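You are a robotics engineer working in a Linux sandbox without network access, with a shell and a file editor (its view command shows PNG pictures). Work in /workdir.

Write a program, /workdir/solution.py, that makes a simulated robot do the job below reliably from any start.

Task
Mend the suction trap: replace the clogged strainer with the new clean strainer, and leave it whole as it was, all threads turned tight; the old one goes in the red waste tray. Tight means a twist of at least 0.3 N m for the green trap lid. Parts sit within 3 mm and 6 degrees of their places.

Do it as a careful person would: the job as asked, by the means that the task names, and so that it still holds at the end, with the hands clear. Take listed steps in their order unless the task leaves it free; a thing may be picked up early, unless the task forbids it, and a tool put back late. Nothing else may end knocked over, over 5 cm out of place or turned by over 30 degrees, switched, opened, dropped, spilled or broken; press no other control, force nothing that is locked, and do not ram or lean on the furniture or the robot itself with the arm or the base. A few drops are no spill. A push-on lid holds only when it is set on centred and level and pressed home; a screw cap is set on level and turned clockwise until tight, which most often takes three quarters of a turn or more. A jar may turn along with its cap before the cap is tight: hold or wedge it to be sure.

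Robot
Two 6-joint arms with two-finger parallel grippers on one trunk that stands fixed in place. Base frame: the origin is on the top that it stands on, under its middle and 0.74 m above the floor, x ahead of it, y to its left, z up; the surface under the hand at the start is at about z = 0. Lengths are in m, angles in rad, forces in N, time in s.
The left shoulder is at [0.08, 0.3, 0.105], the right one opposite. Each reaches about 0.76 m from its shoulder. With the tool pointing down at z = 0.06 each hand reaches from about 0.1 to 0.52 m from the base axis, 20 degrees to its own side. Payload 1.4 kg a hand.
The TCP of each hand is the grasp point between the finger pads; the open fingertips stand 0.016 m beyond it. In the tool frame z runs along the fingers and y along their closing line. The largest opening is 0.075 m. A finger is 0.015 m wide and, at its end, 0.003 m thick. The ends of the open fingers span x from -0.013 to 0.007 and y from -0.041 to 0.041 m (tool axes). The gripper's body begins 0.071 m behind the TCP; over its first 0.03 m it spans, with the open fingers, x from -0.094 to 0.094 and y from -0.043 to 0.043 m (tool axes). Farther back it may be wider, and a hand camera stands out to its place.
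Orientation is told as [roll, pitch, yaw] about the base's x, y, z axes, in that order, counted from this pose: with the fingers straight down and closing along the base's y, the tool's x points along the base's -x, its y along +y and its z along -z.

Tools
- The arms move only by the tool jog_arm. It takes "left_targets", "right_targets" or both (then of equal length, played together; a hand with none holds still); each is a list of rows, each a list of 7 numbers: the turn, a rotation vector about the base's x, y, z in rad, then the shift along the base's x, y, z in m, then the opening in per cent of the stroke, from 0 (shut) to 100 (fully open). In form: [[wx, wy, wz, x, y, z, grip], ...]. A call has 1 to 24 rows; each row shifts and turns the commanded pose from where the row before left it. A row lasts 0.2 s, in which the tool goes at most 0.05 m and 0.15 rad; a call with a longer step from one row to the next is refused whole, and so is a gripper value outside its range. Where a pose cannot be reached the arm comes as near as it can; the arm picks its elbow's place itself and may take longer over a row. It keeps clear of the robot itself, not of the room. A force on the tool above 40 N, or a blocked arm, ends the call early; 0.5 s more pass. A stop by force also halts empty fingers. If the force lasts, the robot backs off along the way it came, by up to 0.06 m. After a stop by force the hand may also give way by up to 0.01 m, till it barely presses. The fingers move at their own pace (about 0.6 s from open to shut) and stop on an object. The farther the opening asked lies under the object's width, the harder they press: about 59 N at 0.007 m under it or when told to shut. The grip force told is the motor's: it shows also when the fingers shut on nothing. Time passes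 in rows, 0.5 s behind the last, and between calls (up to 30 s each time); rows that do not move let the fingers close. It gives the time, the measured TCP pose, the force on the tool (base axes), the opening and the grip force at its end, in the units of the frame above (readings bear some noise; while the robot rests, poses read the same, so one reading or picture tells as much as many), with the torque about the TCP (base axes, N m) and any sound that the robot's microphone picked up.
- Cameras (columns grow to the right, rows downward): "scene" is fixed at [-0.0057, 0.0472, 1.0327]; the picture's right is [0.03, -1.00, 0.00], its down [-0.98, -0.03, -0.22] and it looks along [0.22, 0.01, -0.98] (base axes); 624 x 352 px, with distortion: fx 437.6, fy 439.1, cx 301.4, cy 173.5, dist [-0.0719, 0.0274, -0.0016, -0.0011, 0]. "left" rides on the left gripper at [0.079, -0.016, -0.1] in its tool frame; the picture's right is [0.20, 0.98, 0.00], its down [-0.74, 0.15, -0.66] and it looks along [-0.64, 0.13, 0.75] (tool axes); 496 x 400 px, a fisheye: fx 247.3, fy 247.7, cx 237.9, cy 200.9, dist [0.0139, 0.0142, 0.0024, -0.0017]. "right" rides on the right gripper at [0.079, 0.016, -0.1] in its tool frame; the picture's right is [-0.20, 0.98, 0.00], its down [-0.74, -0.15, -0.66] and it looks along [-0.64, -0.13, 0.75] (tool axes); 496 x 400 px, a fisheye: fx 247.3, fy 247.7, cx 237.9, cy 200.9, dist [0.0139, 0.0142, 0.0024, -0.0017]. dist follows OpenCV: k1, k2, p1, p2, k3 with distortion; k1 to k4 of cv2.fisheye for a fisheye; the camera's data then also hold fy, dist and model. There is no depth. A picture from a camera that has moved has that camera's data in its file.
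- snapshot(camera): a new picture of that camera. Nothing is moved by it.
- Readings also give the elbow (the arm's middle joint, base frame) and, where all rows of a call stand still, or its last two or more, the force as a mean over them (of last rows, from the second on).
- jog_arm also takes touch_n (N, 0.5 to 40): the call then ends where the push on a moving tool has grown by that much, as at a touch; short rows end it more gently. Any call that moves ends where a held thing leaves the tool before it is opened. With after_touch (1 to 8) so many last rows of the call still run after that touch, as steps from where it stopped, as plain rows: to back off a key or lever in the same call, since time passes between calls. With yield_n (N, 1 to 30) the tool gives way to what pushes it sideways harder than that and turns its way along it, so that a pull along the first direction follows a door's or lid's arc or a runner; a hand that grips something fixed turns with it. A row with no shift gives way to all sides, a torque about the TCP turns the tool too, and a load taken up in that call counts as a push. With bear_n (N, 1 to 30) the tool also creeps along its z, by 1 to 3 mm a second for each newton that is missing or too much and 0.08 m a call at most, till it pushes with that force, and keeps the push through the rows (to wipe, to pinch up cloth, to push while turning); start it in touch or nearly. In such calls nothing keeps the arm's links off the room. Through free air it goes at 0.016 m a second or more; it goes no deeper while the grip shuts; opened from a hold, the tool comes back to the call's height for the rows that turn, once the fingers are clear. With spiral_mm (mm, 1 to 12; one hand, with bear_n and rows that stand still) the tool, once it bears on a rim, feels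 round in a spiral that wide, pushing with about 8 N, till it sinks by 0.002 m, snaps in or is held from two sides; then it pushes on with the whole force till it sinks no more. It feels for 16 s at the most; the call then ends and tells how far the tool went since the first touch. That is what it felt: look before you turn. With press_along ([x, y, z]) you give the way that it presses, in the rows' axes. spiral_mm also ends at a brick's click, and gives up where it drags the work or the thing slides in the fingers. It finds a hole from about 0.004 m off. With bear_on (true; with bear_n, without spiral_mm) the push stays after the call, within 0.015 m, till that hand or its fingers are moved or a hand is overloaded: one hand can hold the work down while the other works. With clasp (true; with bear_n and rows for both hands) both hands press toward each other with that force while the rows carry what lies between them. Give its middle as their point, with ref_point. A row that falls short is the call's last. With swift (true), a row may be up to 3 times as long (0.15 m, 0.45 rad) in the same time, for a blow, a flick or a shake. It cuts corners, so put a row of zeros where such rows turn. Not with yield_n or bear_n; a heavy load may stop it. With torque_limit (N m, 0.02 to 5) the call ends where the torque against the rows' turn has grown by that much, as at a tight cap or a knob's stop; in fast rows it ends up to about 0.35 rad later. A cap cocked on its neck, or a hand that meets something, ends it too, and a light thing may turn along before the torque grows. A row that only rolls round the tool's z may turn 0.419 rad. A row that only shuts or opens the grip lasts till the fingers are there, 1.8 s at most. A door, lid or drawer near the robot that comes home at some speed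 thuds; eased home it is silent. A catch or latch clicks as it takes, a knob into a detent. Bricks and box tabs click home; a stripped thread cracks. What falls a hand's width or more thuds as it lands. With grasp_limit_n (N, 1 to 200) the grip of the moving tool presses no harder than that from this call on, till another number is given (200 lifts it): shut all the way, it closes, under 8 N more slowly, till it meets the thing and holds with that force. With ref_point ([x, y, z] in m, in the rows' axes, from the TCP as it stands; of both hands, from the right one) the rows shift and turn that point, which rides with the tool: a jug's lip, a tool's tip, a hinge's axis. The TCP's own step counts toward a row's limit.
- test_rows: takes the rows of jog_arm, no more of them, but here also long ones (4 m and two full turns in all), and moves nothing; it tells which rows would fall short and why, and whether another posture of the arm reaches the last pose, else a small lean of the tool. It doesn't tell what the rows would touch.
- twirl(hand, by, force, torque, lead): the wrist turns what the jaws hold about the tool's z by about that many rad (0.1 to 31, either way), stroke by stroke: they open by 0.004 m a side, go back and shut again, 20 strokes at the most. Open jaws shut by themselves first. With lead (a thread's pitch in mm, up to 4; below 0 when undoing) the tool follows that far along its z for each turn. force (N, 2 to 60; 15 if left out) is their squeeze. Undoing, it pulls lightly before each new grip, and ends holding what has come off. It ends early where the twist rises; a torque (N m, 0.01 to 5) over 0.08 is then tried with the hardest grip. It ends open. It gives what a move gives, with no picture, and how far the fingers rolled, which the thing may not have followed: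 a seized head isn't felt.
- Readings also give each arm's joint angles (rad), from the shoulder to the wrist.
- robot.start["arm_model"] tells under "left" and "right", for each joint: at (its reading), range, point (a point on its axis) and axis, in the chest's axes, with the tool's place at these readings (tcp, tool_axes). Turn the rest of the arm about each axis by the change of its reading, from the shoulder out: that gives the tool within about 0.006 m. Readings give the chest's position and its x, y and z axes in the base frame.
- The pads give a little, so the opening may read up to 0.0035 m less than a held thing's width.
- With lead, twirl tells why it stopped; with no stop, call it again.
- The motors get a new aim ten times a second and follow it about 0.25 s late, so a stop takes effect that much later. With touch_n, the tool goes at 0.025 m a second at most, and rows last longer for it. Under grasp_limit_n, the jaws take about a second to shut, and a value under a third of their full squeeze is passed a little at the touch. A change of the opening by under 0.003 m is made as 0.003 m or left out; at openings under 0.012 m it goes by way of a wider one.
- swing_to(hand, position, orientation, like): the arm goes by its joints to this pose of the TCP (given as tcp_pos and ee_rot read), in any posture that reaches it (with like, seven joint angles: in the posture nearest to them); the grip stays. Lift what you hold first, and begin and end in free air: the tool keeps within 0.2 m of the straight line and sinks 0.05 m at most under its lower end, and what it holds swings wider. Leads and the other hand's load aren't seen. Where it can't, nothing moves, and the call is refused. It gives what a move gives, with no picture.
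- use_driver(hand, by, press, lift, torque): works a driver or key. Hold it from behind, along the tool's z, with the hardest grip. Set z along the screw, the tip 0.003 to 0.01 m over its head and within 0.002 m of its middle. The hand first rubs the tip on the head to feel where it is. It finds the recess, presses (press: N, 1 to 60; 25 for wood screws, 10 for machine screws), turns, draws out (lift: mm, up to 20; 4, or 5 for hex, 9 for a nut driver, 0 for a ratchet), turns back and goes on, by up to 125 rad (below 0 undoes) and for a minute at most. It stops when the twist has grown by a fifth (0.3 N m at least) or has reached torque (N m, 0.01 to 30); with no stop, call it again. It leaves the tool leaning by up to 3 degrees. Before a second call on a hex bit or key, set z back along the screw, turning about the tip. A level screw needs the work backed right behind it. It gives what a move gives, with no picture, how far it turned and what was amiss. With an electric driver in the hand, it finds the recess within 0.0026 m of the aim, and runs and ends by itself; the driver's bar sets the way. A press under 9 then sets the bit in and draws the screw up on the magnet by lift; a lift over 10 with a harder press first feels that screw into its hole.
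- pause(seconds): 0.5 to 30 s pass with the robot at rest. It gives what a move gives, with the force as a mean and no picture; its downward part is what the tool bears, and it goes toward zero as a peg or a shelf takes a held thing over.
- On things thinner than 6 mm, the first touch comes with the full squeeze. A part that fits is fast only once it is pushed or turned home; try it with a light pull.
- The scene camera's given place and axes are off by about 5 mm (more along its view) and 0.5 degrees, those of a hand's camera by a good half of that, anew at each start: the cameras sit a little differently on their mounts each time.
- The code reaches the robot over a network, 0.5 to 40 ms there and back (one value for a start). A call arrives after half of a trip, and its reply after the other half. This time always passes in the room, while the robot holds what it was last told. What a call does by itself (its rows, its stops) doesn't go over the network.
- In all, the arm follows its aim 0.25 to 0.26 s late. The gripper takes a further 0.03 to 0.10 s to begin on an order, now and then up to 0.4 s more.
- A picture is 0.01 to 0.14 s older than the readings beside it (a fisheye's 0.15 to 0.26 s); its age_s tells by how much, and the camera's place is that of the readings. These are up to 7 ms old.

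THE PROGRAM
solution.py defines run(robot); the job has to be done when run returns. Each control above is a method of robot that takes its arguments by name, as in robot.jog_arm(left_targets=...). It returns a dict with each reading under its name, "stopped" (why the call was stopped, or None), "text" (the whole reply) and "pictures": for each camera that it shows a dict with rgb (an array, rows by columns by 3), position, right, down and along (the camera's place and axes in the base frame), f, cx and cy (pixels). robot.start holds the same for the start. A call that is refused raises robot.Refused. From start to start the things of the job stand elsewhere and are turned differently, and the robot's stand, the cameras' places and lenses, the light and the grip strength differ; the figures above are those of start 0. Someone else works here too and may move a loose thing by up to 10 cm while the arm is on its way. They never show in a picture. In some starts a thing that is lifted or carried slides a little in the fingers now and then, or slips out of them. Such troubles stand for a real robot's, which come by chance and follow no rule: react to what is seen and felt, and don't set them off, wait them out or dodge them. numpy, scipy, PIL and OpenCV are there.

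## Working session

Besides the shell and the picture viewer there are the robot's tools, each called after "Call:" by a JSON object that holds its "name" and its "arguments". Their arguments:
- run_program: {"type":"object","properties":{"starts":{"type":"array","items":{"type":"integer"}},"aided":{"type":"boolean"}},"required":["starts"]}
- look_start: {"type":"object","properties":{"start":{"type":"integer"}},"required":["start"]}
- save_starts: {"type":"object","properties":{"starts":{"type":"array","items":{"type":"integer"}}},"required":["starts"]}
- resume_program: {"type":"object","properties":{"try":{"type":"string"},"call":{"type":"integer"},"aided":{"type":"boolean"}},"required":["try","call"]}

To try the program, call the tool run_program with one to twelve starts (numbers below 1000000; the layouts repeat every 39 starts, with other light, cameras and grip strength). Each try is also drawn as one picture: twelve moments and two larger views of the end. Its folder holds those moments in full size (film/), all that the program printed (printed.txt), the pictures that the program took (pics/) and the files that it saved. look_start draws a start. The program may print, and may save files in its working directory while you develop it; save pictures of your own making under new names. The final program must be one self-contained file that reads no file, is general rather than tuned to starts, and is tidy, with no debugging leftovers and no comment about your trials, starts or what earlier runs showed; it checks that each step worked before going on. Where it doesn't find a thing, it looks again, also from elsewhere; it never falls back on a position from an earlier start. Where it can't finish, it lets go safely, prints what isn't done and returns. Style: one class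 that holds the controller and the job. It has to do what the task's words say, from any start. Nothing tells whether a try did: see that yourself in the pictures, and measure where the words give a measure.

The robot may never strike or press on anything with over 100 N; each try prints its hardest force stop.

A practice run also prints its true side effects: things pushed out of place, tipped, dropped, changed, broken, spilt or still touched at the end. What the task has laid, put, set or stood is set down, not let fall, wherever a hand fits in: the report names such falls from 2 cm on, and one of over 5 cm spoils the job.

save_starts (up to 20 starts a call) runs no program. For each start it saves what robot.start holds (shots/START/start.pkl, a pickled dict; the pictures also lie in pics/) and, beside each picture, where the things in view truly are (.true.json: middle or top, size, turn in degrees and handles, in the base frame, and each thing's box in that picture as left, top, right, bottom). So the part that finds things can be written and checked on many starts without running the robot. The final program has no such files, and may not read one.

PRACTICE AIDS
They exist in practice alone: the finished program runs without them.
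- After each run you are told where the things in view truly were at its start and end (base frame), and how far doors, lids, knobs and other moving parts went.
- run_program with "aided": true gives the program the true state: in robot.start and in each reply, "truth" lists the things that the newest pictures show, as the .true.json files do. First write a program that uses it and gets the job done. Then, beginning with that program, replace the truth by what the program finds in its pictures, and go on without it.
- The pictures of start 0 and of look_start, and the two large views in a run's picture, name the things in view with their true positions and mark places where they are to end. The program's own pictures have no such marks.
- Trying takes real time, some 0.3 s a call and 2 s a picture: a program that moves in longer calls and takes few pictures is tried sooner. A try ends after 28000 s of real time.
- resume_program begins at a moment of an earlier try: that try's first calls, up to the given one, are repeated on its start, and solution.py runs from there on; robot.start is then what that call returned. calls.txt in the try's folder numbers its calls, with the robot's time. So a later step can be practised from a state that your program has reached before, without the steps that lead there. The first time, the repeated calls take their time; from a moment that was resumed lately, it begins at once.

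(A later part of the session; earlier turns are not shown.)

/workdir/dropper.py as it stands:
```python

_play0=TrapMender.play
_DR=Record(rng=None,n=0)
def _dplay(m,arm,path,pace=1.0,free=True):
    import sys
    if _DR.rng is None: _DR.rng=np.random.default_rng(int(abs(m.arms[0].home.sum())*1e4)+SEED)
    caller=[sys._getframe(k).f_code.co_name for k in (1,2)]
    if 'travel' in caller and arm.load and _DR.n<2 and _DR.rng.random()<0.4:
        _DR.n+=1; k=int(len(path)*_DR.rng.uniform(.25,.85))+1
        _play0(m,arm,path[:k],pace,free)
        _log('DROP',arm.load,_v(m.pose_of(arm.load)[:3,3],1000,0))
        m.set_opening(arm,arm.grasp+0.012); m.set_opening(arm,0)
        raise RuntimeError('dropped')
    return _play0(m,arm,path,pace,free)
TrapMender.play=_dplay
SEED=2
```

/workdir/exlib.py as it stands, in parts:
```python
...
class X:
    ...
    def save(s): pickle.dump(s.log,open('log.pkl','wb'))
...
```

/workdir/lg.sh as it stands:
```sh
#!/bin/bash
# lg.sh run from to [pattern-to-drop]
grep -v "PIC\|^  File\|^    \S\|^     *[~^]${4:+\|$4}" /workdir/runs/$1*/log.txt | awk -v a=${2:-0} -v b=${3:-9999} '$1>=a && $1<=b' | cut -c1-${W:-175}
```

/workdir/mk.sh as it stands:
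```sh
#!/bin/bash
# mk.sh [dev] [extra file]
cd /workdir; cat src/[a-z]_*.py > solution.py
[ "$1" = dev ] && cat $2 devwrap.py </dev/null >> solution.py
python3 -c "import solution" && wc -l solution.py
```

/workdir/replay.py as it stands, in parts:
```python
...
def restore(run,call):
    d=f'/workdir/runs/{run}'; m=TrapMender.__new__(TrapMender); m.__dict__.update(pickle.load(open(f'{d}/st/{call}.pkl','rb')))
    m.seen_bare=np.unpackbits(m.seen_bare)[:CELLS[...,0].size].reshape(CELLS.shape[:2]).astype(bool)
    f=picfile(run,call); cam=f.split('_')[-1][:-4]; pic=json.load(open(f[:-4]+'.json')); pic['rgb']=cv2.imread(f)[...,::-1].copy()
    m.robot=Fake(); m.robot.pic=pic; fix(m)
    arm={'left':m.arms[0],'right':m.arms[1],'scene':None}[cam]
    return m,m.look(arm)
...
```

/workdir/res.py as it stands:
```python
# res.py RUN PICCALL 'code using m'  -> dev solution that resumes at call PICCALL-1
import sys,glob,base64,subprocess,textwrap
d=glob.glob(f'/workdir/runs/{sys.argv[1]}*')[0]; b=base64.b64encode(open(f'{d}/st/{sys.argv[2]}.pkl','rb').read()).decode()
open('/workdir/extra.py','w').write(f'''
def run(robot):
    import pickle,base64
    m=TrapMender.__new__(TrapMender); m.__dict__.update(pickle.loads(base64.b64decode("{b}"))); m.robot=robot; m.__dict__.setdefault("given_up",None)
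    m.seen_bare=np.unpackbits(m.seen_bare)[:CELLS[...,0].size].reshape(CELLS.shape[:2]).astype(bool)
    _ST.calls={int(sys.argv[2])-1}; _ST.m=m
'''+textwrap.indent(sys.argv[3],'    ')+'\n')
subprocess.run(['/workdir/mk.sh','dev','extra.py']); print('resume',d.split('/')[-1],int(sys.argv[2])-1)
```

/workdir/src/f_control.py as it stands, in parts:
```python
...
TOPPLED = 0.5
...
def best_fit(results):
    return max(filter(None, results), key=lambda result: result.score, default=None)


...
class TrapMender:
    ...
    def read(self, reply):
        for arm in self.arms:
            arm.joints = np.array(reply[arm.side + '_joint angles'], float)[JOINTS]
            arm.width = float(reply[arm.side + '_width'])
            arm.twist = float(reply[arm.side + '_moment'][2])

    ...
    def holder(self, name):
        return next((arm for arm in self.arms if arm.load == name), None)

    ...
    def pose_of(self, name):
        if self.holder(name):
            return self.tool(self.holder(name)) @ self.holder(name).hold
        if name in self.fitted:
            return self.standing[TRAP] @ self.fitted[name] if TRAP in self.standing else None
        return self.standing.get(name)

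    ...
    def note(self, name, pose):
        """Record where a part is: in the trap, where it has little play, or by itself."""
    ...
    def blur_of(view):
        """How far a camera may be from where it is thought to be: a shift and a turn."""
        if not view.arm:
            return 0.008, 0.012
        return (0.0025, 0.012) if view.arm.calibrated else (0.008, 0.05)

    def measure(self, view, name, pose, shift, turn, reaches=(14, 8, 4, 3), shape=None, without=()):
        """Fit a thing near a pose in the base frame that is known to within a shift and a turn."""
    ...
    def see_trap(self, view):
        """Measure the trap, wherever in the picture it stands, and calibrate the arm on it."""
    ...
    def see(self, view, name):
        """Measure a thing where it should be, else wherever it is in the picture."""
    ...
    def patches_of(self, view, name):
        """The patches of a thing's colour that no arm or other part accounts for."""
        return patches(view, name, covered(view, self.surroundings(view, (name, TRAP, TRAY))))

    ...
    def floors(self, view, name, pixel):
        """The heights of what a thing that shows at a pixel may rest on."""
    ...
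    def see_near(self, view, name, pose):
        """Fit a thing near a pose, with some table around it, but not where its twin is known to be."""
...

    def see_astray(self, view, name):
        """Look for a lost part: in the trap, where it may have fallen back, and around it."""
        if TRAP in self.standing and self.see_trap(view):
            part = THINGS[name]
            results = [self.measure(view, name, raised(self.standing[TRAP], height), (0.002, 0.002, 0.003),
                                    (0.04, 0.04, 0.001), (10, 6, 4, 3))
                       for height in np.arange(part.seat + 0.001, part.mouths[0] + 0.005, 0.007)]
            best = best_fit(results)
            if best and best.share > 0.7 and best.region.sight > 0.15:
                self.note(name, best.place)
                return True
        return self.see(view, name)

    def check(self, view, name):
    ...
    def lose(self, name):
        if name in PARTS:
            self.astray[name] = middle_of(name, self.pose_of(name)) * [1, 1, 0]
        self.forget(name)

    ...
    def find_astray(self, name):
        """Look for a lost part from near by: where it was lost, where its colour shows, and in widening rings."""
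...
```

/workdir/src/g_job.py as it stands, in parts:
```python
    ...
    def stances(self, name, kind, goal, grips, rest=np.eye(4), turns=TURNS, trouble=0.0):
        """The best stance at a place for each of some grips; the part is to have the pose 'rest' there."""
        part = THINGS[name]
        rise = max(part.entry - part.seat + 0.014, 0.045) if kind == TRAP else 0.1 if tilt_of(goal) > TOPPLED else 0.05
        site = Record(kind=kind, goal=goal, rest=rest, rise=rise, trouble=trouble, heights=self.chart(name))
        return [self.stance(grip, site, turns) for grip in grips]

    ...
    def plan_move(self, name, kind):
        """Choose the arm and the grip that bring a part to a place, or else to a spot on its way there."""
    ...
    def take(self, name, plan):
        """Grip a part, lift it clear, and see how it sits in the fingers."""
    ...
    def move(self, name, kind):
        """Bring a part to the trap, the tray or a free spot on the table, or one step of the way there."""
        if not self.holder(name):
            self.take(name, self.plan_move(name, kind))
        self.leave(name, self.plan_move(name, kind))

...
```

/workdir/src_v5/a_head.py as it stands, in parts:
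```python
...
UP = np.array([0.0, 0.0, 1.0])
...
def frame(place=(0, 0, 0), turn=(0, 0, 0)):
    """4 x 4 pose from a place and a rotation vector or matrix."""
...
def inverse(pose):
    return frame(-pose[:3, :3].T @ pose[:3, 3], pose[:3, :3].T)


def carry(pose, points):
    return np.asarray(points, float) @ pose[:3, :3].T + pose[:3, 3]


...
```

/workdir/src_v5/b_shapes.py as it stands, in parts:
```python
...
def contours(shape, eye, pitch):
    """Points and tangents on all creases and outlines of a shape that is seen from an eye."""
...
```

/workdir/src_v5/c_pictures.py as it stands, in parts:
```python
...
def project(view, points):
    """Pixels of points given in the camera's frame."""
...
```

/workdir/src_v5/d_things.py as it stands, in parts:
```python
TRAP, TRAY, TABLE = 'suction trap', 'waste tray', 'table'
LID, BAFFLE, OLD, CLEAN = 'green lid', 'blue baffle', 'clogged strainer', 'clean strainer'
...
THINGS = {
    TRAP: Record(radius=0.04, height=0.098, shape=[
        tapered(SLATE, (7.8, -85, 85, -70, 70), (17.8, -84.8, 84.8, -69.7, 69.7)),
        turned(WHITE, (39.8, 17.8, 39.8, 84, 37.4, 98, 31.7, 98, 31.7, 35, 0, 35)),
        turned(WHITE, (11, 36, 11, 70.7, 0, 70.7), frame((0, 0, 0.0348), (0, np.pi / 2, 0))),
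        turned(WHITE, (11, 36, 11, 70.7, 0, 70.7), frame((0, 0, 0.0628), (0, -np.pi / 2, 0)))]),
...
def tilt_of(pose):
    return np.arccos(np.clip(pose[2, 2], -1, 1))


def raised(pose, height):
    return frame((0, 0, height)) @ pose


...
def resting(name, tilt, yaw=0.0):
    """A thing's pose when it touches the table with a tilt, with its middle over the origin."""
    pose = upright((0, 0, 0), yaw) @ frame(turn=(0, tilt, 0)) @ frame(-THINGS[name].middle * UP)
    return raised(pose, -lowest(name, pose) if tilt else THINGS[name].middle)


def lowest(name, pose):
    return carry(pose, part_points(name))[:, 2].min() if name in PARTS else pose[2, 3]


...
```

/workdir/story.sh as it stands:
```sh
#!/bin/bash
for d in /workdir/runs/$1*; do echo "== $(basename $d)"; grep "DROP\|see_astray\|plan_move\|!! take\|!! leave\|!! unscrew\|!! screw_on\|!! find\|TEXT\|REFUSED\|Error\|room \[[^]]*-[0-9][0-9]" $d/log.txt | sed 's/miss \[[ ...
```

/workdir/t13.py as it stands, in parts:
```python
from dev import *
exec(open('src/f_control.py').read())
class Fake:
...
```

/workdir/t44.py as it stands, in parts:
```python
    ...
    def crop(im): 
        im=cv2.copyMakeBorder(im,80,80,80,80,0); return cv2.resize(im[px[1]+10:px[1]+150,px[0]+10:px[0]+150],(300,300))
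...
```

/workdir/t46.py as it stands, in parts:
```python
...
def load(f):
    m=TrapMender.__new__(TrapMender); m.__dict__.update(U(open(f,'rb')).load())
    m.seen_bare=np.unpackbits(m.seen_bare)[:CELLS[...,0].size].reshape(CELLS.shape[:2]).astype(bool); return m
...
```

```bash
cd /workdir && python3 res.py 037 96 'm.read(robot.start); a=m.arms[0]; m.lose(LID); a.load=None; a.opening=60.0; a.in_step=False; a.command=forward(a.nominal,a.joints)[0]; m.setbacks=1
m.mend()'
```

```text
1969 solution.py
resume 037_start3914 95
```

Call:
{"name": "resume_program", "arguments": {"try": "036_start3914", "call": 94, "aided": true}}

```text
start 3914: the program ran to its end; ended at 792 s after 341 calls; force stops 0; side effects: none; picture: runs/040_start3914/film.png
truly, at the start (base frame, m): suction trap middle [0.404, 0.321, 0.049], turned -70.0 degrees; clean strainer middle [0.366, 0.512, 0.04], turned 120.0 degrees; green trap lid middle [0.404, 0.321, 0.107], turned -70.0 degrees; red waste tray top [0.22, 0.09, 0.004], turned -95.0 degrees; large steel cassette middle [0.31, -0.36, 0.018], turned -90.0 degrees; large cassette lid middle [0.437, -0.36, 0.125], turned to 112.0 degrees (shut 0.0, open 112.0); blue mirror middle [0.327, -0.137, 0.019], turned -90.0 degrees; black spatula middle [0.295, -0.136, 0.019], turned -90.0 degrees; purple burnisher middle [0.263, -0.132, 0.019], turned -90.0 degrees; green plugger middle [0.359, -0.132, 0.019], turned -90.0 degrees; instrument rest middle [0.31, -0.118, 0.01], turned -90.0 degrees; red scaler middle [0.231, -0.132, 0.019], turned -90.0 degrees; yellow probe middle [0.391, -0.132, 0.019], turned -90.0 degrees; red waste tray middle [0.22, 0.09, 0.014], turned -95.0 degrees; leaflet middle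 [0.63, 0.428, 0.133], turned -94.0 degrees; leaflet middle [0.624, -0.03, 0.133], turned -90.0 degrees
truly, at the end (base frame, m): suction trap middle [0.405, 0.321, 0.049], turned -70.0 degrees; green trap lid middle [0.405, 0.321, 0.107], turned -87.0 degrees; clogged strainer middle [0.218, 0.091, 0.044], turned -121.0 degrees; red waste tray top [0.22, 0.09, 0.004], turned -95.0 degrees; large steel cassette middle [0.31, -0.36, 0.018], turned -90.0 degrees; large cassette lid middle [0.437, -0.36, 0.125], turned to 112.0 degrees (shut 0.0, open 112.0); blue mirror middle [0.327, -0.137, 0.019], turned -90.0 degrees; black spatula middle [0.295, -0.136, 0.019], turned -90.0 degrees; purple burnisher middle [0.263, -0.132, 0.019], turned -90.0 degrees; green plugger middle [0.359, -0.132, 0.019], turned -90.0 degrees; instrument rest middle [0.31, -0.118, 0.01], turned -90.0 degrees; red scaler middle [0.231, -0.132, 0.019], turned -90.0 degrees; yellow probe middle [0.391, -0.132, 0.019], turned -90.0 degrees; red waste tray middle [0.22, 0.09, 0.014], turned -95.0 degrees; leaflet middle [0.642, 0.433, 0.133], turned -92.0 degrees; leaflet middle [0.624, -0.03, 0.133], turned -90.0 degrees
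truly, parts that move: large cassette lid turns from 0 (shut) to 112 (open) degrees: 112 at the start, 112 to 112 on the way, 112 at the end
Setback: the green lid is not where it should be.
The trap is closed and its lid is tight.
calls 436 pics 58 clock 792.2 cpu 107
```

```bash
cd /workdir && ./story.sh 040 | head -40
```

```text
== 040_start3914
98  see_astray green lid False -
102  see_astray green lid True at [498 347 46] tilt 179.9 tt 180
102  P w 0.022 lean 12 rest 0 cost 0.98 table [275 225 0]
123  P w 0.014 lean 18 rest 0 cost 0.31 waste tray [226 86 4]
143  P w 0.014 lean 18 rest 0 cost 0.31 suction trap [407 323 35]
173  P w 0.022 lean 12 rest 0 cost 0.21 suction trap [406 322 85]
207  P w 0.006 lean -132 rest 132 cost 7.17 table [360 535 0]
213  !! take the green lid is not where it should be
216  see_astray green lid True at [499 348 45] tilt 179.9 tt 180
216  P w 0.006 lean -132 rest 132 cost 7.62 table [360 535 0]
244  see_astray green lid True at [375 535 45] tilt 131.8 tt 131
244  P w 0.044 lean 88 rest 32 cost 2.27 table [370 540 0]
275  see_astray green lid True at [377 534 0] tilt 0.0 tt 0
275  P w 0.044 lean 18 rest 0 cost 0.31 suction trap [404 324 91]
```

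```bash
cd /workdir && sed -i 's/^SEED=.*/SEED=5/' dropper.py && ./mk.sh dev dropper.py
```

```text
1977 solution.py
```

Call:
{"name": "run_program", "arguments": {"starts": [3915,3916,3917,3918,3919,3920], "aided": true}}

```text
start 3915: the program ran to its end; ended at 924 s after 496 calls; force stops 0; side effects: cs scaler was pushed out of place; picture: runs/041_start3915/film.png
truly, at the start (base frame, m): suction trap middle [0.188, 0.052, 0.049], turned -102.0 degrees; clean strainer middle [0.304, 0.258, 0.04], turned 148.0 degrees; green trap lid middle [0.188, 0.052, 0.107], turned -102.0 degrees; red waste tray top [0.404, -0.055, 0.004], turned -98.0 degrees; yellow probe middle [0.391, -0.382, 0.019], turned -90.0 degrees; green plugger middle [0.359, -0.382, 0.019], turned -90.0 degrees; blue mirror middle [0.327, -0.387, 0.019], turned -90.0 degrees; instrument rest middle [0.31, -0.368, 0.01], turned -90.0 degrees; black spatula middle [0.295, -0.386, 0.019], turned -90.0 degrees; purple burnisher middle [0.263, -0.382, 0.019], turned -90.0 degrees; red scaler middle [0.231, -0.382, 0.019], turned -90.0 degrees; leaflet middle [0.624, -0.28, 0.133], turned -90.0 degrees; red waste tray middle [0.404, -0.055, 0.014], turned -98.0 degrees; leaflet middle [0.65, 0.159, 0.133], turned -89.0 degrees; large cassette lid middle [0.437, -0.61, 0.125], turned to 112.0 degrees (shut 0.0, open 112.0); large steel cassette middle [0.31, -0.61, 0.018], turned -90.0 degrees
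truly, at the end (base frame, m): suction trap middle [0.187, 0.051, 0.049], turned -101.0 degrees; green trap lid middle [0.187, 0.051, 0.107], turned -124.0 degrees; clogged strainer middle [0.411, -0.056, 0.044], turned -84.0 degrees; red waste tray top [0.404, -0.055, 0.004], turned -98.0 degrees; purple burnisher middle [0.263, -0.384, 0.019], turned -89.0 degrees; red scaler middle [0.225, -0.369, 0.021], turned -94.0 degrees; black spatula middle [0.295, -0.387, 0.019], turned -89.0 degrees; blue mirror middle [0.327, -0.388, 0.019], turned -89.0 degrees; instrument rest middle [0.31, -0.37, 0.01], turned -89.0 degrees; green plugger middle [0.359, -0.383, 0.019], turned -89.0 degrees; yellow probe middle [0.391, -0.383, 0.019], turned -89.0 degrees; large steel cassette middle [0.31, -0.61, 0.018], turned -90.0 degrees; large cassette lid middle [0.437, -0.61, 0.125], turned to 112.0 degrees (shut 0.0, open 112.0); leaflet middle [0.624, -0.28, 0.133], turned -90.0 degrees; red waste tray middle [0.404, -0.055, 0.014], turned -98.0 degrees
truly, parts that move: large cassette lid turns from 0 (shut) to 112 (open) degrees: 112 at the start, 112 to 112 on the way, 112 at the end
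Setback: dropped.
Setback: dropped.
The trap is closed and its lid is tight.
calls 496 pics 87 clock 923.6 cpu 122

start 3916: the program ran to its end; ended at 720 s after 427 calls; force stops 0; side effects: none; picture: runs/041_start3916/film.png
truly, at the start (base frame, m): suction trap middle [0.236, 0.431, 0.049], turned -38.0 degrees; clean strainer middle [0.265, 0.625, 0.04], turned 44.0 degrees; green trap lid middle [0.236, 0.431, 0.107], turned -38.0 degrees; red waste tray top [0.277, 0.225, 0.004], turned -81.0 degrees; large steel cassette middle [0.31, -0.26, 0.018], turned -90.0 degrees; large cassette lid middle [0.437, -0.26, 0.125], turned to 112.0 degrees (shut 0.0, open 112.0); blue mirror middle [0.327, -0.037, 0.019], turned -90.0 degrees; black spatula middle [0.295, -0.036, 0.019], turned -90.0 degrees; purple burnisher middle [0.263, -0.032, 0.019], turned -90.0 degrees; green plugger middle [0.359, -0.032, 0.019], turned -90.0 degrees; red scaler middle [0.231, -0.032, 0.019], turned -90.0 degrees; instrument rest middle [0.31, -0.018, 0.01], turned -90.0 degrees; yellow probe middle [0.391, -0.032, 0.019], turned -90.0 degrees; leaflet middle [0.547, 0.521, 0.133], turned -95.0 degrees; red waste tray middle [0.277, 0.225, 0.014], turned -81.0 degrees
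truly, at the end (base frame, m): suction trap middle [0.236, 0.431, 0.049], turned -38.0 degrees; green trap lid middle [0.236, 0.431, 0.107], turned -3.0 degrees; clogged strainer middle [0.277, 0.224, 0.044], turned -96.0 degrees; red waste tray top [0.277, 0.225, 0.004], turned -81.0 degrees; large steel cassette middle [0.31, -0.26, 0.018], turned -90.0 degrees; large cassette lid middle [0.437, -0.26, 0.125], turned to 112.0 degrees (shut 0.0, open 112.0); red waste tray middle [0.277, 0.225, 0.014], turned -81.0 degrees; blue mirror middle [0.327, -0.037, 0.019], turned -90.0 degrees; black spatula middle [0.295, -0.036, 0.019], turned -90.0 degrees; purple burnisher middle [0.263, -0.032, 0.019], turned -90.0 degrees; green plugger middle [0.359, -0.032, 0.019], turned -90.0 degrees; red scaler middle [0.231, -0.032, 0.019], turned -90.0 degrees; instrument rest middle [0.31, -0.018, 0.01], turned -90.0 degrees; yellow probe middle [0.391, -0.032, 0.019], turned -90.0 degrees; leaflet middle [0.547, 0.521, 0.133], turned -95.0 degrees
truly, parts that move: large cassette lid turns from 0 (shut) to 112 (open) degrees: 112 at the start, 112 to 112 on the way, 112 at the end
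Setback: dropped.
Setback: dropped.
The trap is closed and its lid is tight.
calls 427 pics 77 clock 720.1 cpu 65

start 3917: the program ran to its end; ended at 877 s after 471 calls; force stops 0; side effects: none; picture: runs/041_start3917/film.png
truly, at the start (base frame, m): suction trap middle [0.355, 0.315, 0.049], turned -127.0 degrees; clean strainer middle [0.159, 0.444, 0.04], turned 44.0 degrees; green trap lid middle [0.355, 0.315, 0.107], turned -127.0 degrees; red waste tray top [0.305, 0.062, 0.004], turned -72.0 degrees; large steel cassette middle [0.31, -0.36, 0.018], turned -90.0 degrees; large cassette lid middle [0.437, -0.36, 0.125], turned to 112.0 degrees (shut 0.0, open 112.0); blue mirror middle [0.327, -0.137, 0.019], turned -90.0 degrees; black spatula middle [0.295, -0.136, 0.019], turned -90.0 degrees; purple burnisher middle [0.263, -0.132, 0.019], turned -90.0 degrees; green plugger middle [0.359, -0.132, 0.019], turned -90.0 degrees; instrument rest middle [0.31, -0.118, 0.01], turned -90.0 degrees; red scaler middle [0.231, -0.132, 0.019], turned -90.0 degrees; yellow probe middle [0.391, -0.132, 0.019], turned -90.0 degrees; leaflet middle [0.638, 0.427, 0.133], turned -87.0 degrees; red waste tray middle [0.305, 0.062, 0.014], turned -72.0 degrees; leaflet middle [0.624, -0.03, 0.133], turned -90.0 degrees
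truly, at the end (base frame, m): suction trap middle [0.355, 0.315, 0.049], turned -127.0 degrees; green trap lid middle [0.355, 0.315, 0.107], turned -171.0 degrees; clogged strainer middle [0.305, 0.059, 0.044], turned -175.0 degrees; red waste tray top [0.305, 0.062, 0.004], turned -72.0 degrees; large steel cassette middle [0.31, -0.36, 0.018], turned -90.0 degrees; large cassette lid middle [0.437, -0.36, 0.125], turned to 112.0 degrees (shut 0.0, open 112.0); blue mirror middle [0.327, -0.137, 0.019], turned -90.0 degrees; black spatula middle [0.295, -0.136, 0.019], turned -90.0 degrees; purple burnisher middle [0.263, -0.132, 0.019], turned -90.0 degrees; green plugger middle [0.359, -0.132, 0.019], turned -90.0 degrees; instrument rest middle [0.31, -0.118, 0.01], turned -90.0 degrees; red scaler middle [0.231, -0.132, 0.019], turned -90.0 degrees; yellow probe middle [0.391, -0.132, 0.019], turned -90.0 degrees; red waste tray middle [0.305, 0.062, 0.014], turned -72.0 degrees; leaflet middle [0.643, 0.428, 0.133], turned -86.0 degrees; leaflet middle [0.624, -0.03, 0.133], turned -90.0 degrees
truly, parts that move: large cassette lid turns from 0 (shut) to 112 (open) degrees: 112 at the start, 112 to 112 on the way, 112 at the end
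Setback: dropped.
Setback: dropped.
The trap is closed and its lid is tight.
calls 471 pics 85 clock 877.1 cpu 138

start 3918: the program ran to its end; ended at 716 s after 403 calls; force stops 1, the hardest at 40 N; side effects: none; picture: runs/041_start3918/film.png
truly, at the start (base frame, m): suction trap middle [0.309, 0.398, 0.049], turned -131.0 degrees; clean strainer middle [0.129, 0.531, 0.04], turned -107.0 degrees; green trap lid middle [0.309, 0.398, 0.107], turned -131.0 degrees; red waste tray top [0.243, 0.184, 0.004], turned -114.0 degrees; large cassette lid middle [0.387, -0.26, 0.125], turned to 112.0 degrees (shut 0.0, open 112.0); large steel cassette middle [0.26, -0.26, 0.018], turned -90.0 degrees; blue mirror middle [0.277, -0.037, 0.019], turned -90.0 degrees; green plugger middle [0.309, -0.032, 0.019], turned -90.0 degrees; yellow probe middle [0.341, -0.032, 0.019], turned -90.0 degrees; black spatula middle [0.245, -0.036, 0.019], turned -90.0 degrees; instrument rest middle [0.26, -0.018, 0.01], turned -90.0 degrees; purple burnisher middle [0.213, -0.032, 0.019], turned -90.0 degrees; red scaler middle [0.181, -0.032, 0.019], turned -90.0 degrees; red waste tray middle [0.243, 0.184, 0.014], turned -114.0 degrees; leaflet middle [0.547, 0.521, 0.133], turned -91.0 degrees; leaflet middle [0.574, 0.07, 0.133], turned -90.0 degrees
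truly, at the end (base frame, m): suction trap middle [0.309, 0.398, 0.049], turned -131.0 degrees; green trap lid middle [0.309, 0.398, 0.107], turned -77.0 degrees; clogged strainer middle [0.243, 0.184, 0.044], turned 175.0 degrees; red waste tray top [0.243, 0.184, 0.004], turned -114.0 degrees; large cassette lid middle [0.387, -0.26, 0.125], turned to 112.0 degrees (shut 0.0, open 112.0); large steel cassette middle [0.26, -0.26, 0.018], turned -90.0 degrees; red waste tray middle [0.243, 0.184, 0.014], turned -114.0 degrees; blue mirror middle [0.277, -0.037, 0.019], turned -90.0 degrees; green plugger middle [0.309, -0.032, 0.019], turned -90.0 degrees; yellow probe middle [0.341, -0.032, 0.019], turned -90.0 degrees; black spatula middle [0.245, -0.036, 0.019], turned -90.0 degrees; instrument rest middle [0.26, -0.018, 0.01], turned -90.0 degrees; purple burnisher middle [0.213, -0.032, 0.019], turned -90.0 degrees; red scaler middle [0.181, -0.032, 0.019], turned -90.0 degrees; leaflet middle [0.547, 0.521, 0.133], turned -91.0 degrees; leaflet middle [0.574, 0.07, 0.133], turned -90.0 degrees
truly, parts that move: large cassette lid turns from 0 (shut) to 112 (open) degrees: 112 at the start, 112 to 112 on the way, 112 at the end
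Setback: dropped.
Setback: the clean strainer is not where it should be.
Setback: the left arm was stopped.
The trap is closed and its lid is tight.
calls 403 pics 68 clock 715.5 cpu 82

start 3919: the program ran to its end; ended at 912 s after 470 calls; force stops 0; side effects: none; picture: runs/041_start3919/film.png
truly, at the start (base frame, m): suction trap middle [0.207, 0.092, 0.049], turned -77.0 degrees; clean strainer middle [0.35, 0.107, 0.04], turned 109.0 degrees; green trap lid middle [0.207, 0.092, 0.107], turned -77.0 degrees; red waste tray top [0.324, -0.121, 0.004], turned -72.0 degrees; yellow probe middle [0.391, -0.382, 0.019], turned -90.0 degrees; green plugger middle [0.359, -0.382, 0.019], turned -90.0 degrees; blue mirror middle [0.327, -0.387, 0.019], turned -90.0 degrees; instrument rest middle [0.31, -0.368, 0.01], turned -90.0 degrees; black spatula middle [0.295, -0.386, 0.019], turned -90.0 degrees; purple burnisher middle [0.263, -0.382, 0.019], turned -90.0 degrees; red scaler middle [0.231, -0.382, 0.019], turned -90.0 degrees; red waste tray middle [0.324, -0.121, 0.014], turned -72.0 degrees; leaflet middle [0.624, -0.28, 0.133], turned -90.0 degrees; leaflet middle [0.581, 0.157, 0.133], turned -90.0 degrees; large cassette lid middle [0.437, -0.61, 0.125], turned to 112.0 degrees (shut 0.0, open 112.0); large steel cassette middle [0.31, -0.61, 0.018], turned -90.0 degrees
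truly, at the end (base frame, m): suction trap middle [0.207, 0.092, 0.049], turned -77.0 degrees; green trap lid middle [0.207, 0.092, 0.107], turned 26.0 degrees; clogged strainer middle [0.326, -0.123, 0.044], turned -81.0 degrees; red waste tray top [0.324, -0.121, 0.004], turned -72.0 degrees; purple burnisher middle [0.263, -0.382, 0.019], turned -90.0 degrees; red scaler middle [0.231, -0.382, 0.019], turned -90.0 degrees; black spatula middle [0.295, -0.386, 0.019], turned -90.0 degrees; blue mirror middle [0.327, -0.387, 0.019], turned -90.0 degrees; instrument rest middle [0.31, -0.368, 0.01], turned -90.0 degrees; green plugger middle [0.359, -0.382, 0.019], turned -90.0 degrees; yellow probe middle [0.391, -0.382, 0.019], turned -90.0 degrees; large steel cassette middle [0.31, -0.61, 0.018], turned -90.0 degrees; large cassette lid middle [0.437, -0.61, 0.125], turned to 112.0 degrees (shut 0.0, open 112.0); red waste tray middle [0.324, -0.121, 0.014], turned -72.0 degrees; leaflet middle [0.624, -0.28, 0.133], turned -90.0 degrees; leaflet middle [0.581, 0.157, 0.133], turned -90.0 degrees
truly, parts that move: large cassette lid turns from 0 (shut) to 112 (open) degrees: 112 at the start, 112 to 112 on the way, 112 at the end
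Setback: dropped.
Setback: dropped.
The trap is closed and its lid is tight.
calls 470 pics 81 clock 912.0 cpu 222

start 3920: the program ran to its end; ended at 453 s after 179 calls; force stops 0; side effects: none; picture: runs/041_start3920/film.png
truly, at the start (base frame, m): suction trap middle [0.287, 0.35, 0.049], turned -72.0 degrees; clean strainer middle [0.208, 0.523, 0.04], turned -112.0 degrees; green trap lid middle [0.287, 0.35, 0.107], turned -72.0 degrees; red waste tray top [0.295, 0.088, 0.004], turned -123.0 degrees; large steel cassette middle [0.31, -0.36, 0.018], turned -90.0 degrees; large cassette lid middle [0.437, -0.36, 0.125], turned to 112.0 degrees (shut 0.0, open 112.0); blue mirror middle [0.327, -0.137, 0.019], turned -90.0 degrees; black spatula middle [0.295, -0.136, 0.019], turned -90.0 degrees; purple burnisher middle [0.263, -0.132, 0.019], turned -90.0 degrees; green plugger middle [0.359, -0.132, 0.019], turned -90.0 degrees; instrument rest middle [0.31, -0.118, 0.01], turned -90.0 degrees; red scaler middle [0.231, -0.132, 0.019], turned -90.0 degrees; yellow probe middle [0.391, -0.132, 0.019], turned -90.0 degrees; red waste tray middle [0.295, 0.088, 0.014], turned -123.0 degrees; leaflet middle [0.629, 0.419, 0.133], turned -89.0 degrees; leaflet middle [0.624, -0.03, 0.133], turned -90.0 degrees
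truly, at the end (base frame, m): suction trap middle [0.287, 0.35, 0.049], turned -72.0 degrees; clean strainer middle [0.277, 0.349, 0.123], turned -138.0 degrees; blue baffle middle [0.384, 0.206, 0.017], turned -83.0 degrees; green trap lid middle [0.448, 0.388, 0.022], turned 172.0 degrees; clogged strainer middle [0.296, 0.086, 0.044], turned -122.0 degrees; large steel cassette middle [0.31, -0.36, 0.018], turned -90.0 degrees; large cassette lid middle [0.437, -0.36, 0.125], turned to 112.0 degrees (shut 0.0, open 112.0); blue mirror middle [0.327, -0.137, 0.019], turned -90.0 degrees; black spatula middle [0.295, -0.136, 0.019], turned -90.0 degrees; purple burnisher middle [0.263, -0.132, 0.019], turned -90.0 degrees; green plugger middle [0.359, -0.132, 0.019], turned -90.0 degrees; instrument rest middle [0.31, -0.118, 0.01], turned -90.0 degrees; red scaler middle [0.231, -0.132, 0.019], turned -90.0 degrees; yellow probe middle [0.391, -0.132, 0.019], turned -90.0 degrees; red waste tray middle [0.295, 0.088, 0.014], turned -123.0 degrees; leaflet middle [0.624, -0.03, 0.133], turned -90.0 degrees
truly, parts that move: large cassette lid turns from 0 (shut) to 112 (open) degrees: 112 at the start, 112 to 112 on the way, 112 at the end
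Setback: dropped.
Setback: the clean strainer is elsewhere than planned.
Setback: the left arm does not reach.
Setback: the left arm does not reach.
Setback: the left arm does not reach.
Setback: the left arm does not reach.
Setback: the left arm does not reach.
Setback: the left arm does not reach.
Not done: the clean strainer is not in its place in the suction trap.
Not done: the blue baffle is not in its place in the suction trap.
Not done: the green lid is not in its place in the suction trap.
Not done: the lid is not turned tight.
calls 179 pics 40 clock 453.4 cpu 176
```

```bash
cd /workdir && cat > cov.py <<'E'
import pickle,glob,sys
src=''.join(open(f).read() for f in sorted(glob.glob('src/[a-z]_*.py'))); L=src.split('\n')
hit=set()
for r in sys.argv[1:]:
    for f in glob.glob(f'runs/{r}_*/hit.pkl'): hit|={n for _,n in pickle.load(open(f,'rb'))}
def lines(c):
    out={(n,c.co_name) for _,_,n in c.co_lines() if n and n!=c.co_firstlineno} if c.co_name not in('<module>','TrapMender') else set()
    for k in c.co_consts:
        if hasattr(k,'co_lines'): out|=lines(k)
    return out
by={}
for n,name in sorted(lines(compile(src,'s','exec'))):
    if n not in hit and 'raise' not in L[n-1]: by.setdefault(name,[]).append(n)
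print(by)
E
python3 cov.py 040 041
```

```text
{'strainer': [337, 338, 339, 340], 'trap_guesses': [494], 'get_in_step': [762, 763], 'visit': [971], 'see_near': [1224], 'check_spot': [1299], 'find': [1304, 1305, 1306, 1307, 1308, 1309, 1310], 'inspect': [1324], 'upright_plans': [1423, 1426], 'take': [1519, 1520], 'set_down': [1575], 'screw_on': [1704, 1715], 'reseat_lid': [1722, 1723, 1724], 'survey': [1736, 1747], 'review': [1758], 'advance': [1781], 'attempt': [1801, 1802, 1803, 1804, 1805, 1806], 'unload': [1810, 1811, 1812, 1813, 1814, 1815, 1816], 'finish': [1822]}
```

```bash
cd /workdir && ./story.sh 041_start3915 | head -30; ./story.sh 041_start3920 120 | head -30; ./lg.sh 041_start3920 160 172 | head -30; ./story.sh 041_start3918 | grep -A8 DROP
```

```text
== 041_start3915
74  P w 0.044 lean 12 rest 0 cost 0.96 table [180 -135 0]
105  P w 0.022 lean 6 rest 0 cost 0.80 table [360 95 0]
126  P w 0.014 lean 30 rest 0 cost 0.52 waste tray [417 -53 4]
148  P w 0.014 lean 12 rest 0 cost 0.21 suction trap [193 46 35]
182  P w 0.022 lean 6 rest 0 cost 0.10 suction trap [192 46 85]
220  P w 0.044 lean 12 rest 0 cost 0.22 suction trap [192 46 91]
234  DROP green lid [140 -8 155]
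236  !! leave dropped
241  see_astray green lid False -
247  see_astray green lid False -
251  see_astray green lid False -
254  see_astray green lid True at [125 -171 44] tilt 131.8 tt 131
254  P right w 0.006 lean -132 rest 132 cost 9.30 table [210 -175 0]
278  see_astray green lid True at [195 -161 45] tilt 131.8 tt 131
278  P right w 0.044 lean 88 rest 32 cost 3.78 table [280 -215 0]
308  see_astray green lid True at [289 -205 -0] tilt 0.0 tt 0
308  P w 0.044 lean 36 rest 0 cost 0.63 suction trap [182 51 91]
327  DROP green lid [221 -57 152]
328  TEXT None ['heard: thud']
329  !! leave dropped
334  see_astray green lid True at [226 -53 15] tilt 15.8 tt 16
334  P w 0.044 lean 30 rest 0 cost 1.17 suction trap [184 56 91]
== 041_start3920
124  P w 0.014 lean 12 rest 0 cost 0.21 waste tray [296 83 4]
144  P w 0.014 lean 12 rest 0 cost 0.21 suction trap [289 352 35]
158  DROP clean strainer [305 363 177]
160  !! leave dropped
163  see_astray clean strainer False -
167  see_astray clean strainer True at [321 391 78] tilt 129.4 tt 34
167  P w 0.06 lean 130 rest 90 cost 8.24 table [400 540 0]
171  !! take the clean strainer is elsewhere than planned
172  P w 0.06 lean 130 rest 90 cost 8.27 table [200 535 0]
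173  !! take the arm does not reach
173  P w 0.06 lean 130 rest 90 cost 8.68 table [200 535 0]
174  !! take the arm does not reach
174  P w 0.06 lean 130 rest 90 cost 8.79 table [200 535 0]
175  !! take the arm does not reach
175  P w 0.06 lean 130 rest 90 cost 8.31 table [200 535 0]
176  !! take the arm does not reach
176  P w 0.06 lean 130 rest 90 cost 9.68 table [200 535 0]
177  !! take the arm does not reach
177  P w 0.06 lean 130 rest 90 cost 8.86 table [200 535 0]
178  !! take the arm does not reach
 160  276.3   !! leave dropped
 160  276.3  !! move dropped
 160  276.3 recover 
 161  277.4 find_astray clean strainer
 162  279.7  travel left to [268 355 170] miss [1.7 -2.7 1.8 -5.6 -11.8 -5.9] room [79.5 55.5 55.5]
 163  279.7  see_trap True 0.89/0.61/0.99 at [287 353 0] tilt 0.0 err [0.1 2.7 0.0] ttilt 0 yaw -72.7/-72.0
 163  279.7  see clean strainer False 0.48/0.99/0.64 0.52/0.62/0.95 (85) -
 163  279.7  see_astray clean strainer False  -
 163  279.7  withdraw left
 164  288.5   travel left to [210 159 190] miss [0.5 1.4 -0.5 11.8 -1.7 2.6] room [54.5 54.5 60.3]
 166  291.7  travel left to [268 275 170] miss [-1.6 -0.9 0.9 -9.4 -1.6 -10.5] room [60.7 59.8 59.8]
 167  291.7  see_trap True 0.86/0.65/1.00 at [287 352 0] tilt 0.0 err [0.3 1.7 0.0] ttilt 0 yaw -72.5/-72.0
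 167  291.7  see clean strainer True 0.76/0.98/0.49 0.90/0.77/1.00 (160) at [321 391 78] tilt 129.4 err [73.7 58.1 -70.0] ttilt 34 rel [73.4 56.4 -70.0]
 167  291.7  see_astray clean strainer True  at [321 391 78] tilt 129.4 err [73.7 58.1 -70.0] ttilt 34 rel [73.4 56.4 -70.0]
 167  291.7 move clean strainer suction trap
 167  291.7  plan_move left w 0.06 lean 130 rest 90 cost 8.24 table [400 540 0]
 167  291.7  take clean strainer 
 170  321.0   travel left to [325 429 151] miss [1.7 -2.0 -0.2 -18.2 -2.1 13.0] room [53.8 25.4 47.5]
 171  321.0   see clean strainer True 0.64/0.64/0.54 0.66/0.65/0.53 (151) at [261 342 151] tilt 136.2 err [0.5 14.3 -0.6] ttilt 24 rel [0.1 12.6 -0.6]
 171  321.0   !! take the clean strainer is elsewhere than planned
 171  321.0  !! move the clean strainer is elsewhere than planned
 171  321.0 recover 
 172  334.3 move clean strainer suction trap
 172  334.3  plan_move left w 0.06 lean 130 rest 90 cost 8.27 table [200 535 0]
 172  334.3  take clean strainer 
160  DROP clean strainer [319 412 177]
162  !! leave dropped
165  see_astray clean strainer True at [390 389 59] tilt 130.1 tt 31
165  P w 0.06 lean -130 rest 90 cost 8.94 table [115 495 0]
169  !! take the clean strainer is not where it should be
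172  see_astray clean strainer False -
176  see_astray clean strainer True (10) at [309 399 43] tilt 0.3 tt 40
176  P w 0.014 lean 12 rest 0 cost 0.32 suction trap [310 399 35]
181  TEXT stopped in row 7 (hand): the force on the tool passed its limit at 40 N (the readings are from after the stop)
```

```bash
cd /workdir && python3 -c "
from PIL import Image
import glob
a=Image.open('runs/041_start3915/film.png').crop((0,0,1280,600))
f=sorted(glob.glob('runs/041_start3920/pics/*_left.png'))[-8::7]
W=Image.new('RGB',(1280,1000)); W.paste(a,(0,0))
for i,k in enumerate(f): W.paste(Image.open(k),(i*500,600))
W.save('chk041.png')"
```

```text
(no output)
```

View /workdir/chk041.png

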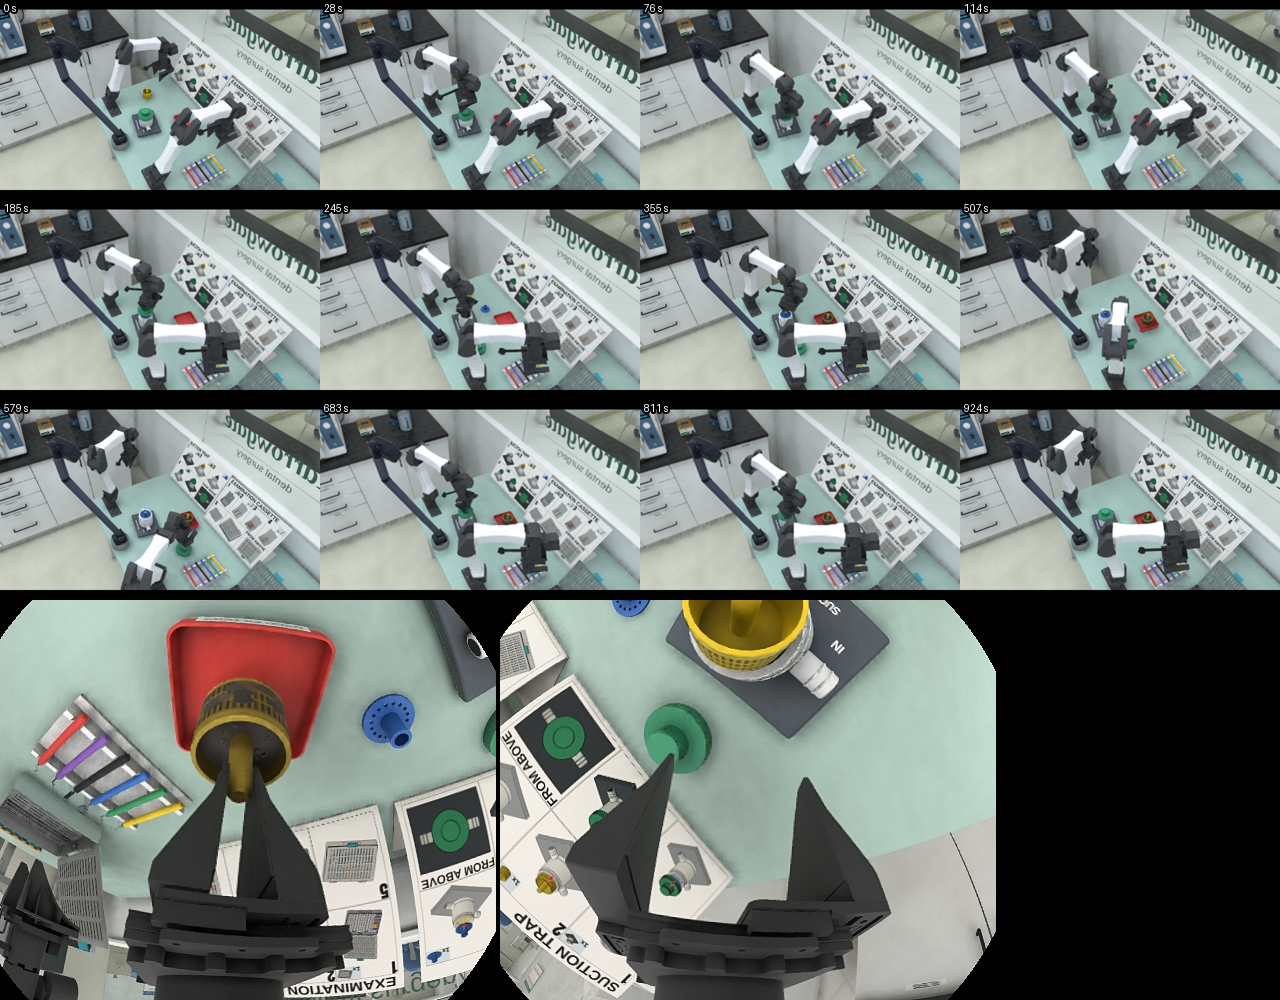

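```bash
cd /workdir && export OMP_NUM_THREADS=1; cat > t50.py <<'E'
from replay import *
def outline(im,v,name,pose,col):
    p=project(v,carry(pose,contours(THINGS[name].shape,inverse(pose)[:3,3],0.002)[0]))
    for q in p: cv2.circle(im,tuple(np.round(q*2).astype(int)),1,col,-1)
ims=[]
for run,call in [('041_start3920',163),('041_start3920',167),('041_start3918',165),('041_start3918',172),('041_start3918',176)]:
    m,v=restore(run,call); m.see_trap(v); shift,turn=m.blur_of(v); T=m.standing[TRAP]
    R=[]
    for tilt in (0.3,0.6):
      for z in (0.085,):
        for yaw in np.arange(8)*np.pi/4:
            p=frame(T[:3,3])@raised(resting(CLEAN,tilt,yaw),z)
            r=m.measure(v,CLEAN,p,(0.012,0.012,shift+0.005),(0.15,0.15,0.3),(20,12,6,4,3))
            if r: r=m.measure(v,CLEAN,r.place,(0.012,0.012,shift+0.005),(0.15,0.15,0.3),(20,12,6,4,3)) or r
            if r: R.append(r); r.t=tilt
    R.sort(key=lambda r:-r.score)
    print(run,call,[f'{r.t}: {r.share:.2f}/{r.region.match:.2f} bare {r.region.bare:.2f} t{np.degrees(tilt_of(r.place)):.0f} low{1000*lowest(CLEAN,r.place):.0f}' for r in R[:3]],[m.floors(v,CLEAN,p) for p in m.patches_of(v,CLEAN)])
    im=cv2.resize(m.robot.pic['rgb'][...,::-1],None,fx=2,fy=2)
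    if R: outline(im,v,CLEAN,R[0].pose,(255,0,0))
    if m.see_astray(v,CLEAN): outline(im,v,CLEAN,inverse(v.pose)@m.pose_of(CLEAN),(0,0,255))
    c=np.clip(project(v,carry(inverse(v.pose),T[:3,3]+.11*UP))*2,170,[820,630]).astype(int)
    ims.append(im[c[1]-170:c[1]+170,c[0]-170:c[0]+170])
cv2.imwrite('chk_mouth.png',np.hstack(ims))
E
python3 t50.py
```

```text
041_start3920 163 ['0.6: 0.97/0.99 bare 0.93 t35 low76', '0.6: 0.99/0.97 bare 0.95 t34 low78', '0.3: 0.96/0.98 bare 0.94 t24 low79'] [[0.0, 0.018, 0.098]]
041_start3920 167 ['0.6: 0.99/0.96 bare 0.97 t35 low76', '0.3: 0.99/0.96 bare 0.97 t35 low76', '0.3: 0.95/0.95 bare 0.96 t34 low76'] [[0.0, 0.018, 0.098]]
041_start3918 165 ['0.3: 0.99/0.96 bare 0.51 t32 low76', '0.3: 0.98/0.96 bare 0.51 t32 low76', '0.6: 0.94/0.93 bare 0.52 t32 low78'] [[0.0, 0.018, 0.098]]
041_start3918 172 ['0.6: 0.74/0.98 bare 0.84 t35 low77', '0.6: 0.70/0.94 bare 0.82 t32 low79', '0.3: 0.66/0.90 bare 0.79 t23 low88'] [[0.0, 0.018, 0.098]]
041_start3918 176 ['0.6: 0.82/0.99 bare 0.63 t40 low73', '0.3: 0.75/0.97 bare 0.62 t36 low76', '0.6: 0.65/0.94 bare 0.59 t34 low79'] [[0.0, 0.018, 0.098]]
```

View /workdir/chk_mouth.png

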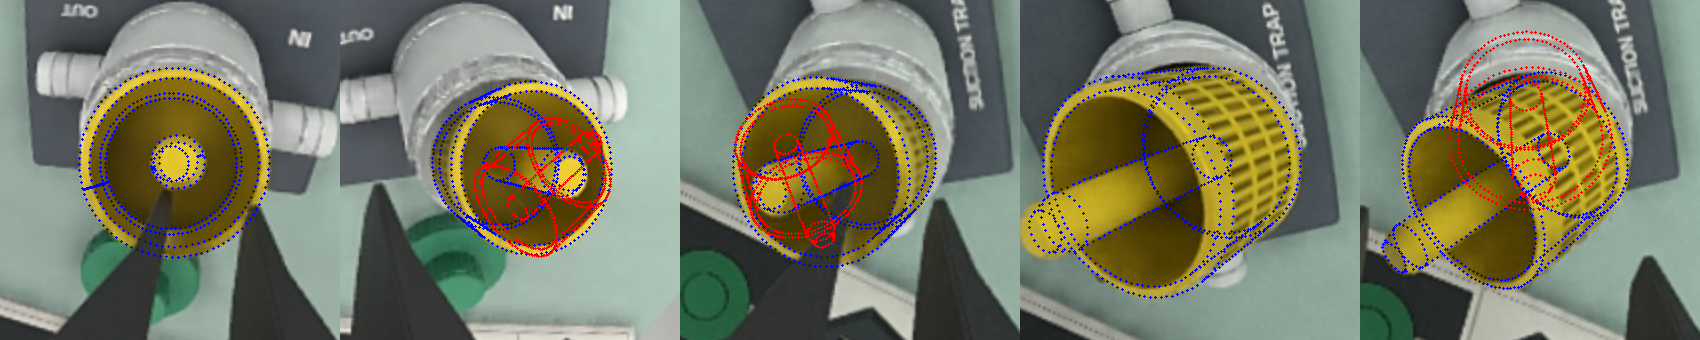

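```bash
cd /workdir && python3 - <<'E'
p='src/f_control.py'; s=open(p).read()
old=s[s.index("    def see_astray(self"):s.index("            best = best_fit(results)\n            if best and best.share > 0.7 and best.region.sight")]
s=s.replace(old,'''    def see_astray(self, view, name):
        """Look for a lost part: in the trap, where it may have fallen back or sit cocked, and around it."""
        if TRAP in self.standing and self.see_trap(view):
            part, trap = THINGS[name], self.standing[TRAP]
            results = [self.measure(view, name, raised(trap, height), (0.002, 0.002, 0.003),
                                    (0.04, 0.04, 0.001), (10, 6, 4, 3))
                       for height in np.arange(part.seat + 0.001, part.mouths[0] + 0.005, 0.007)]
            results += [self.see_near(view, name, trap @ raised(resting(name, *cocked), THINGS[TRAP].height - 0.016))
                        for cocked in product((0.3, 0.6), np.arange(8) * np.pi / 4)]
''')
s=s.replace("""            if best and best.share > 0.7 and best.region.sight > 0.15:
                self.note(name, best.place)
                return True
        return self.see(view, name)""","""            if best and best.share > 0.7 and best.region.sight > 0.15:
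                if tilt_of(best.place) < 0.12 or best.score > 0.75:
                    self.note(name, best.place)
                    return True
        return self.see(view, name)""")
open(p,'w').write(s)
p='src/g_job.py'; s=open(p).read()
s=s.replace("rise = max(part.entry - part.seat + 0.014, 0.045) if kind == TRAP else 0.1 if tilt_of(goal) > TOPPLED else 0.05","rise = 0.1 if tilt_of(goal) > TOPPLED else max(part.entry - part.seat + 0.014, 0.045) if kind == TRAP else 0.05")
s=s.replace("""        if not self.holder(name):
            self.take(name, self.plan_move(name, kind))""","""        if name in self.astray and self.setbacks in (3, 6):
            self.lose(name)
            self.find_astray(name)
        if not self.holder(name):
            self.take(name, self.plan_move(name, kind))""")
open(p,'w').write(s)
E
ls runs/041_start3920/st | sort -n | tr '\n' ' ' | tail -c 120; ./lg.sh 041_start3915 254 308 "see\|settle" | grep "travel\|sink\|squeeze" | sed 's/miss \[[^]]*\]//' | cut -c1-100;  python3 res.py 041_start3920 163 'm.mend()'
```

```text
123.pkl 124.pkl 127.pkl 130.pkl 135.pkl 137.pkl 143.pkl 144.pkl 148.pkl 151.pkl 157.pkl 163.pkl 165.pkl 167.pkl 171.pkl  255  467.7    travel left to [242 397 190]  room [43.7 43.7 60.3]
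 257  473.1   travel right to [123 -135 149]  room [52.9 42.9 56.3]
 266  483.6   squeeze 0.0046 F[2 1 3] M[-0.21 0.00 0.04] 48.1
 269  507.5   travel right to [172 -158 102]  room [38.1 22.4 32.7]
 271  509.9   sink 6 above 0.2 xy [-1.2 1.5] F[1 -0 2] M[0.00 0.09 0.00]
 272  511.3   sink -4 above 3.6 xy [-2.2 -0.1] F[0 0 6] M[-0.07 -0.08 0.09]
 277  519.8  travel right to [184 -194 170]  room [33.3 28.3 34.3]
 281  538.3   travel right to [194 -255 95]  room [38.9 2.3 8.6]
 294  556.4   squeeze 0.0432 F[2 -9 26] M[-2.87 0.87 0.37] 40.1
 298  569.8   travel right to [283 -215 99]  room [30.2 16.4 34.6]
 300  571.9   sink 6 above -4.6 xy [1.2 -2.2] F[-0 -1 4] M[-0.06 0.05 0.05]
 301  573.0   sink -4 above 2.8 xy [6.2 1.6] F[0 -1 6] M[-0.06 0.01 0.01]
 302  574.5   sink -8 above 8.9 xy [8.8 3.3] F[-4 -2 0] M[-0.01 -0.04 -0.01]
 307  584.0  travel right to [260 -222 170]  room [38.9 35.6 57.1]
1974 solution.py
resume 041_start3920 162
```

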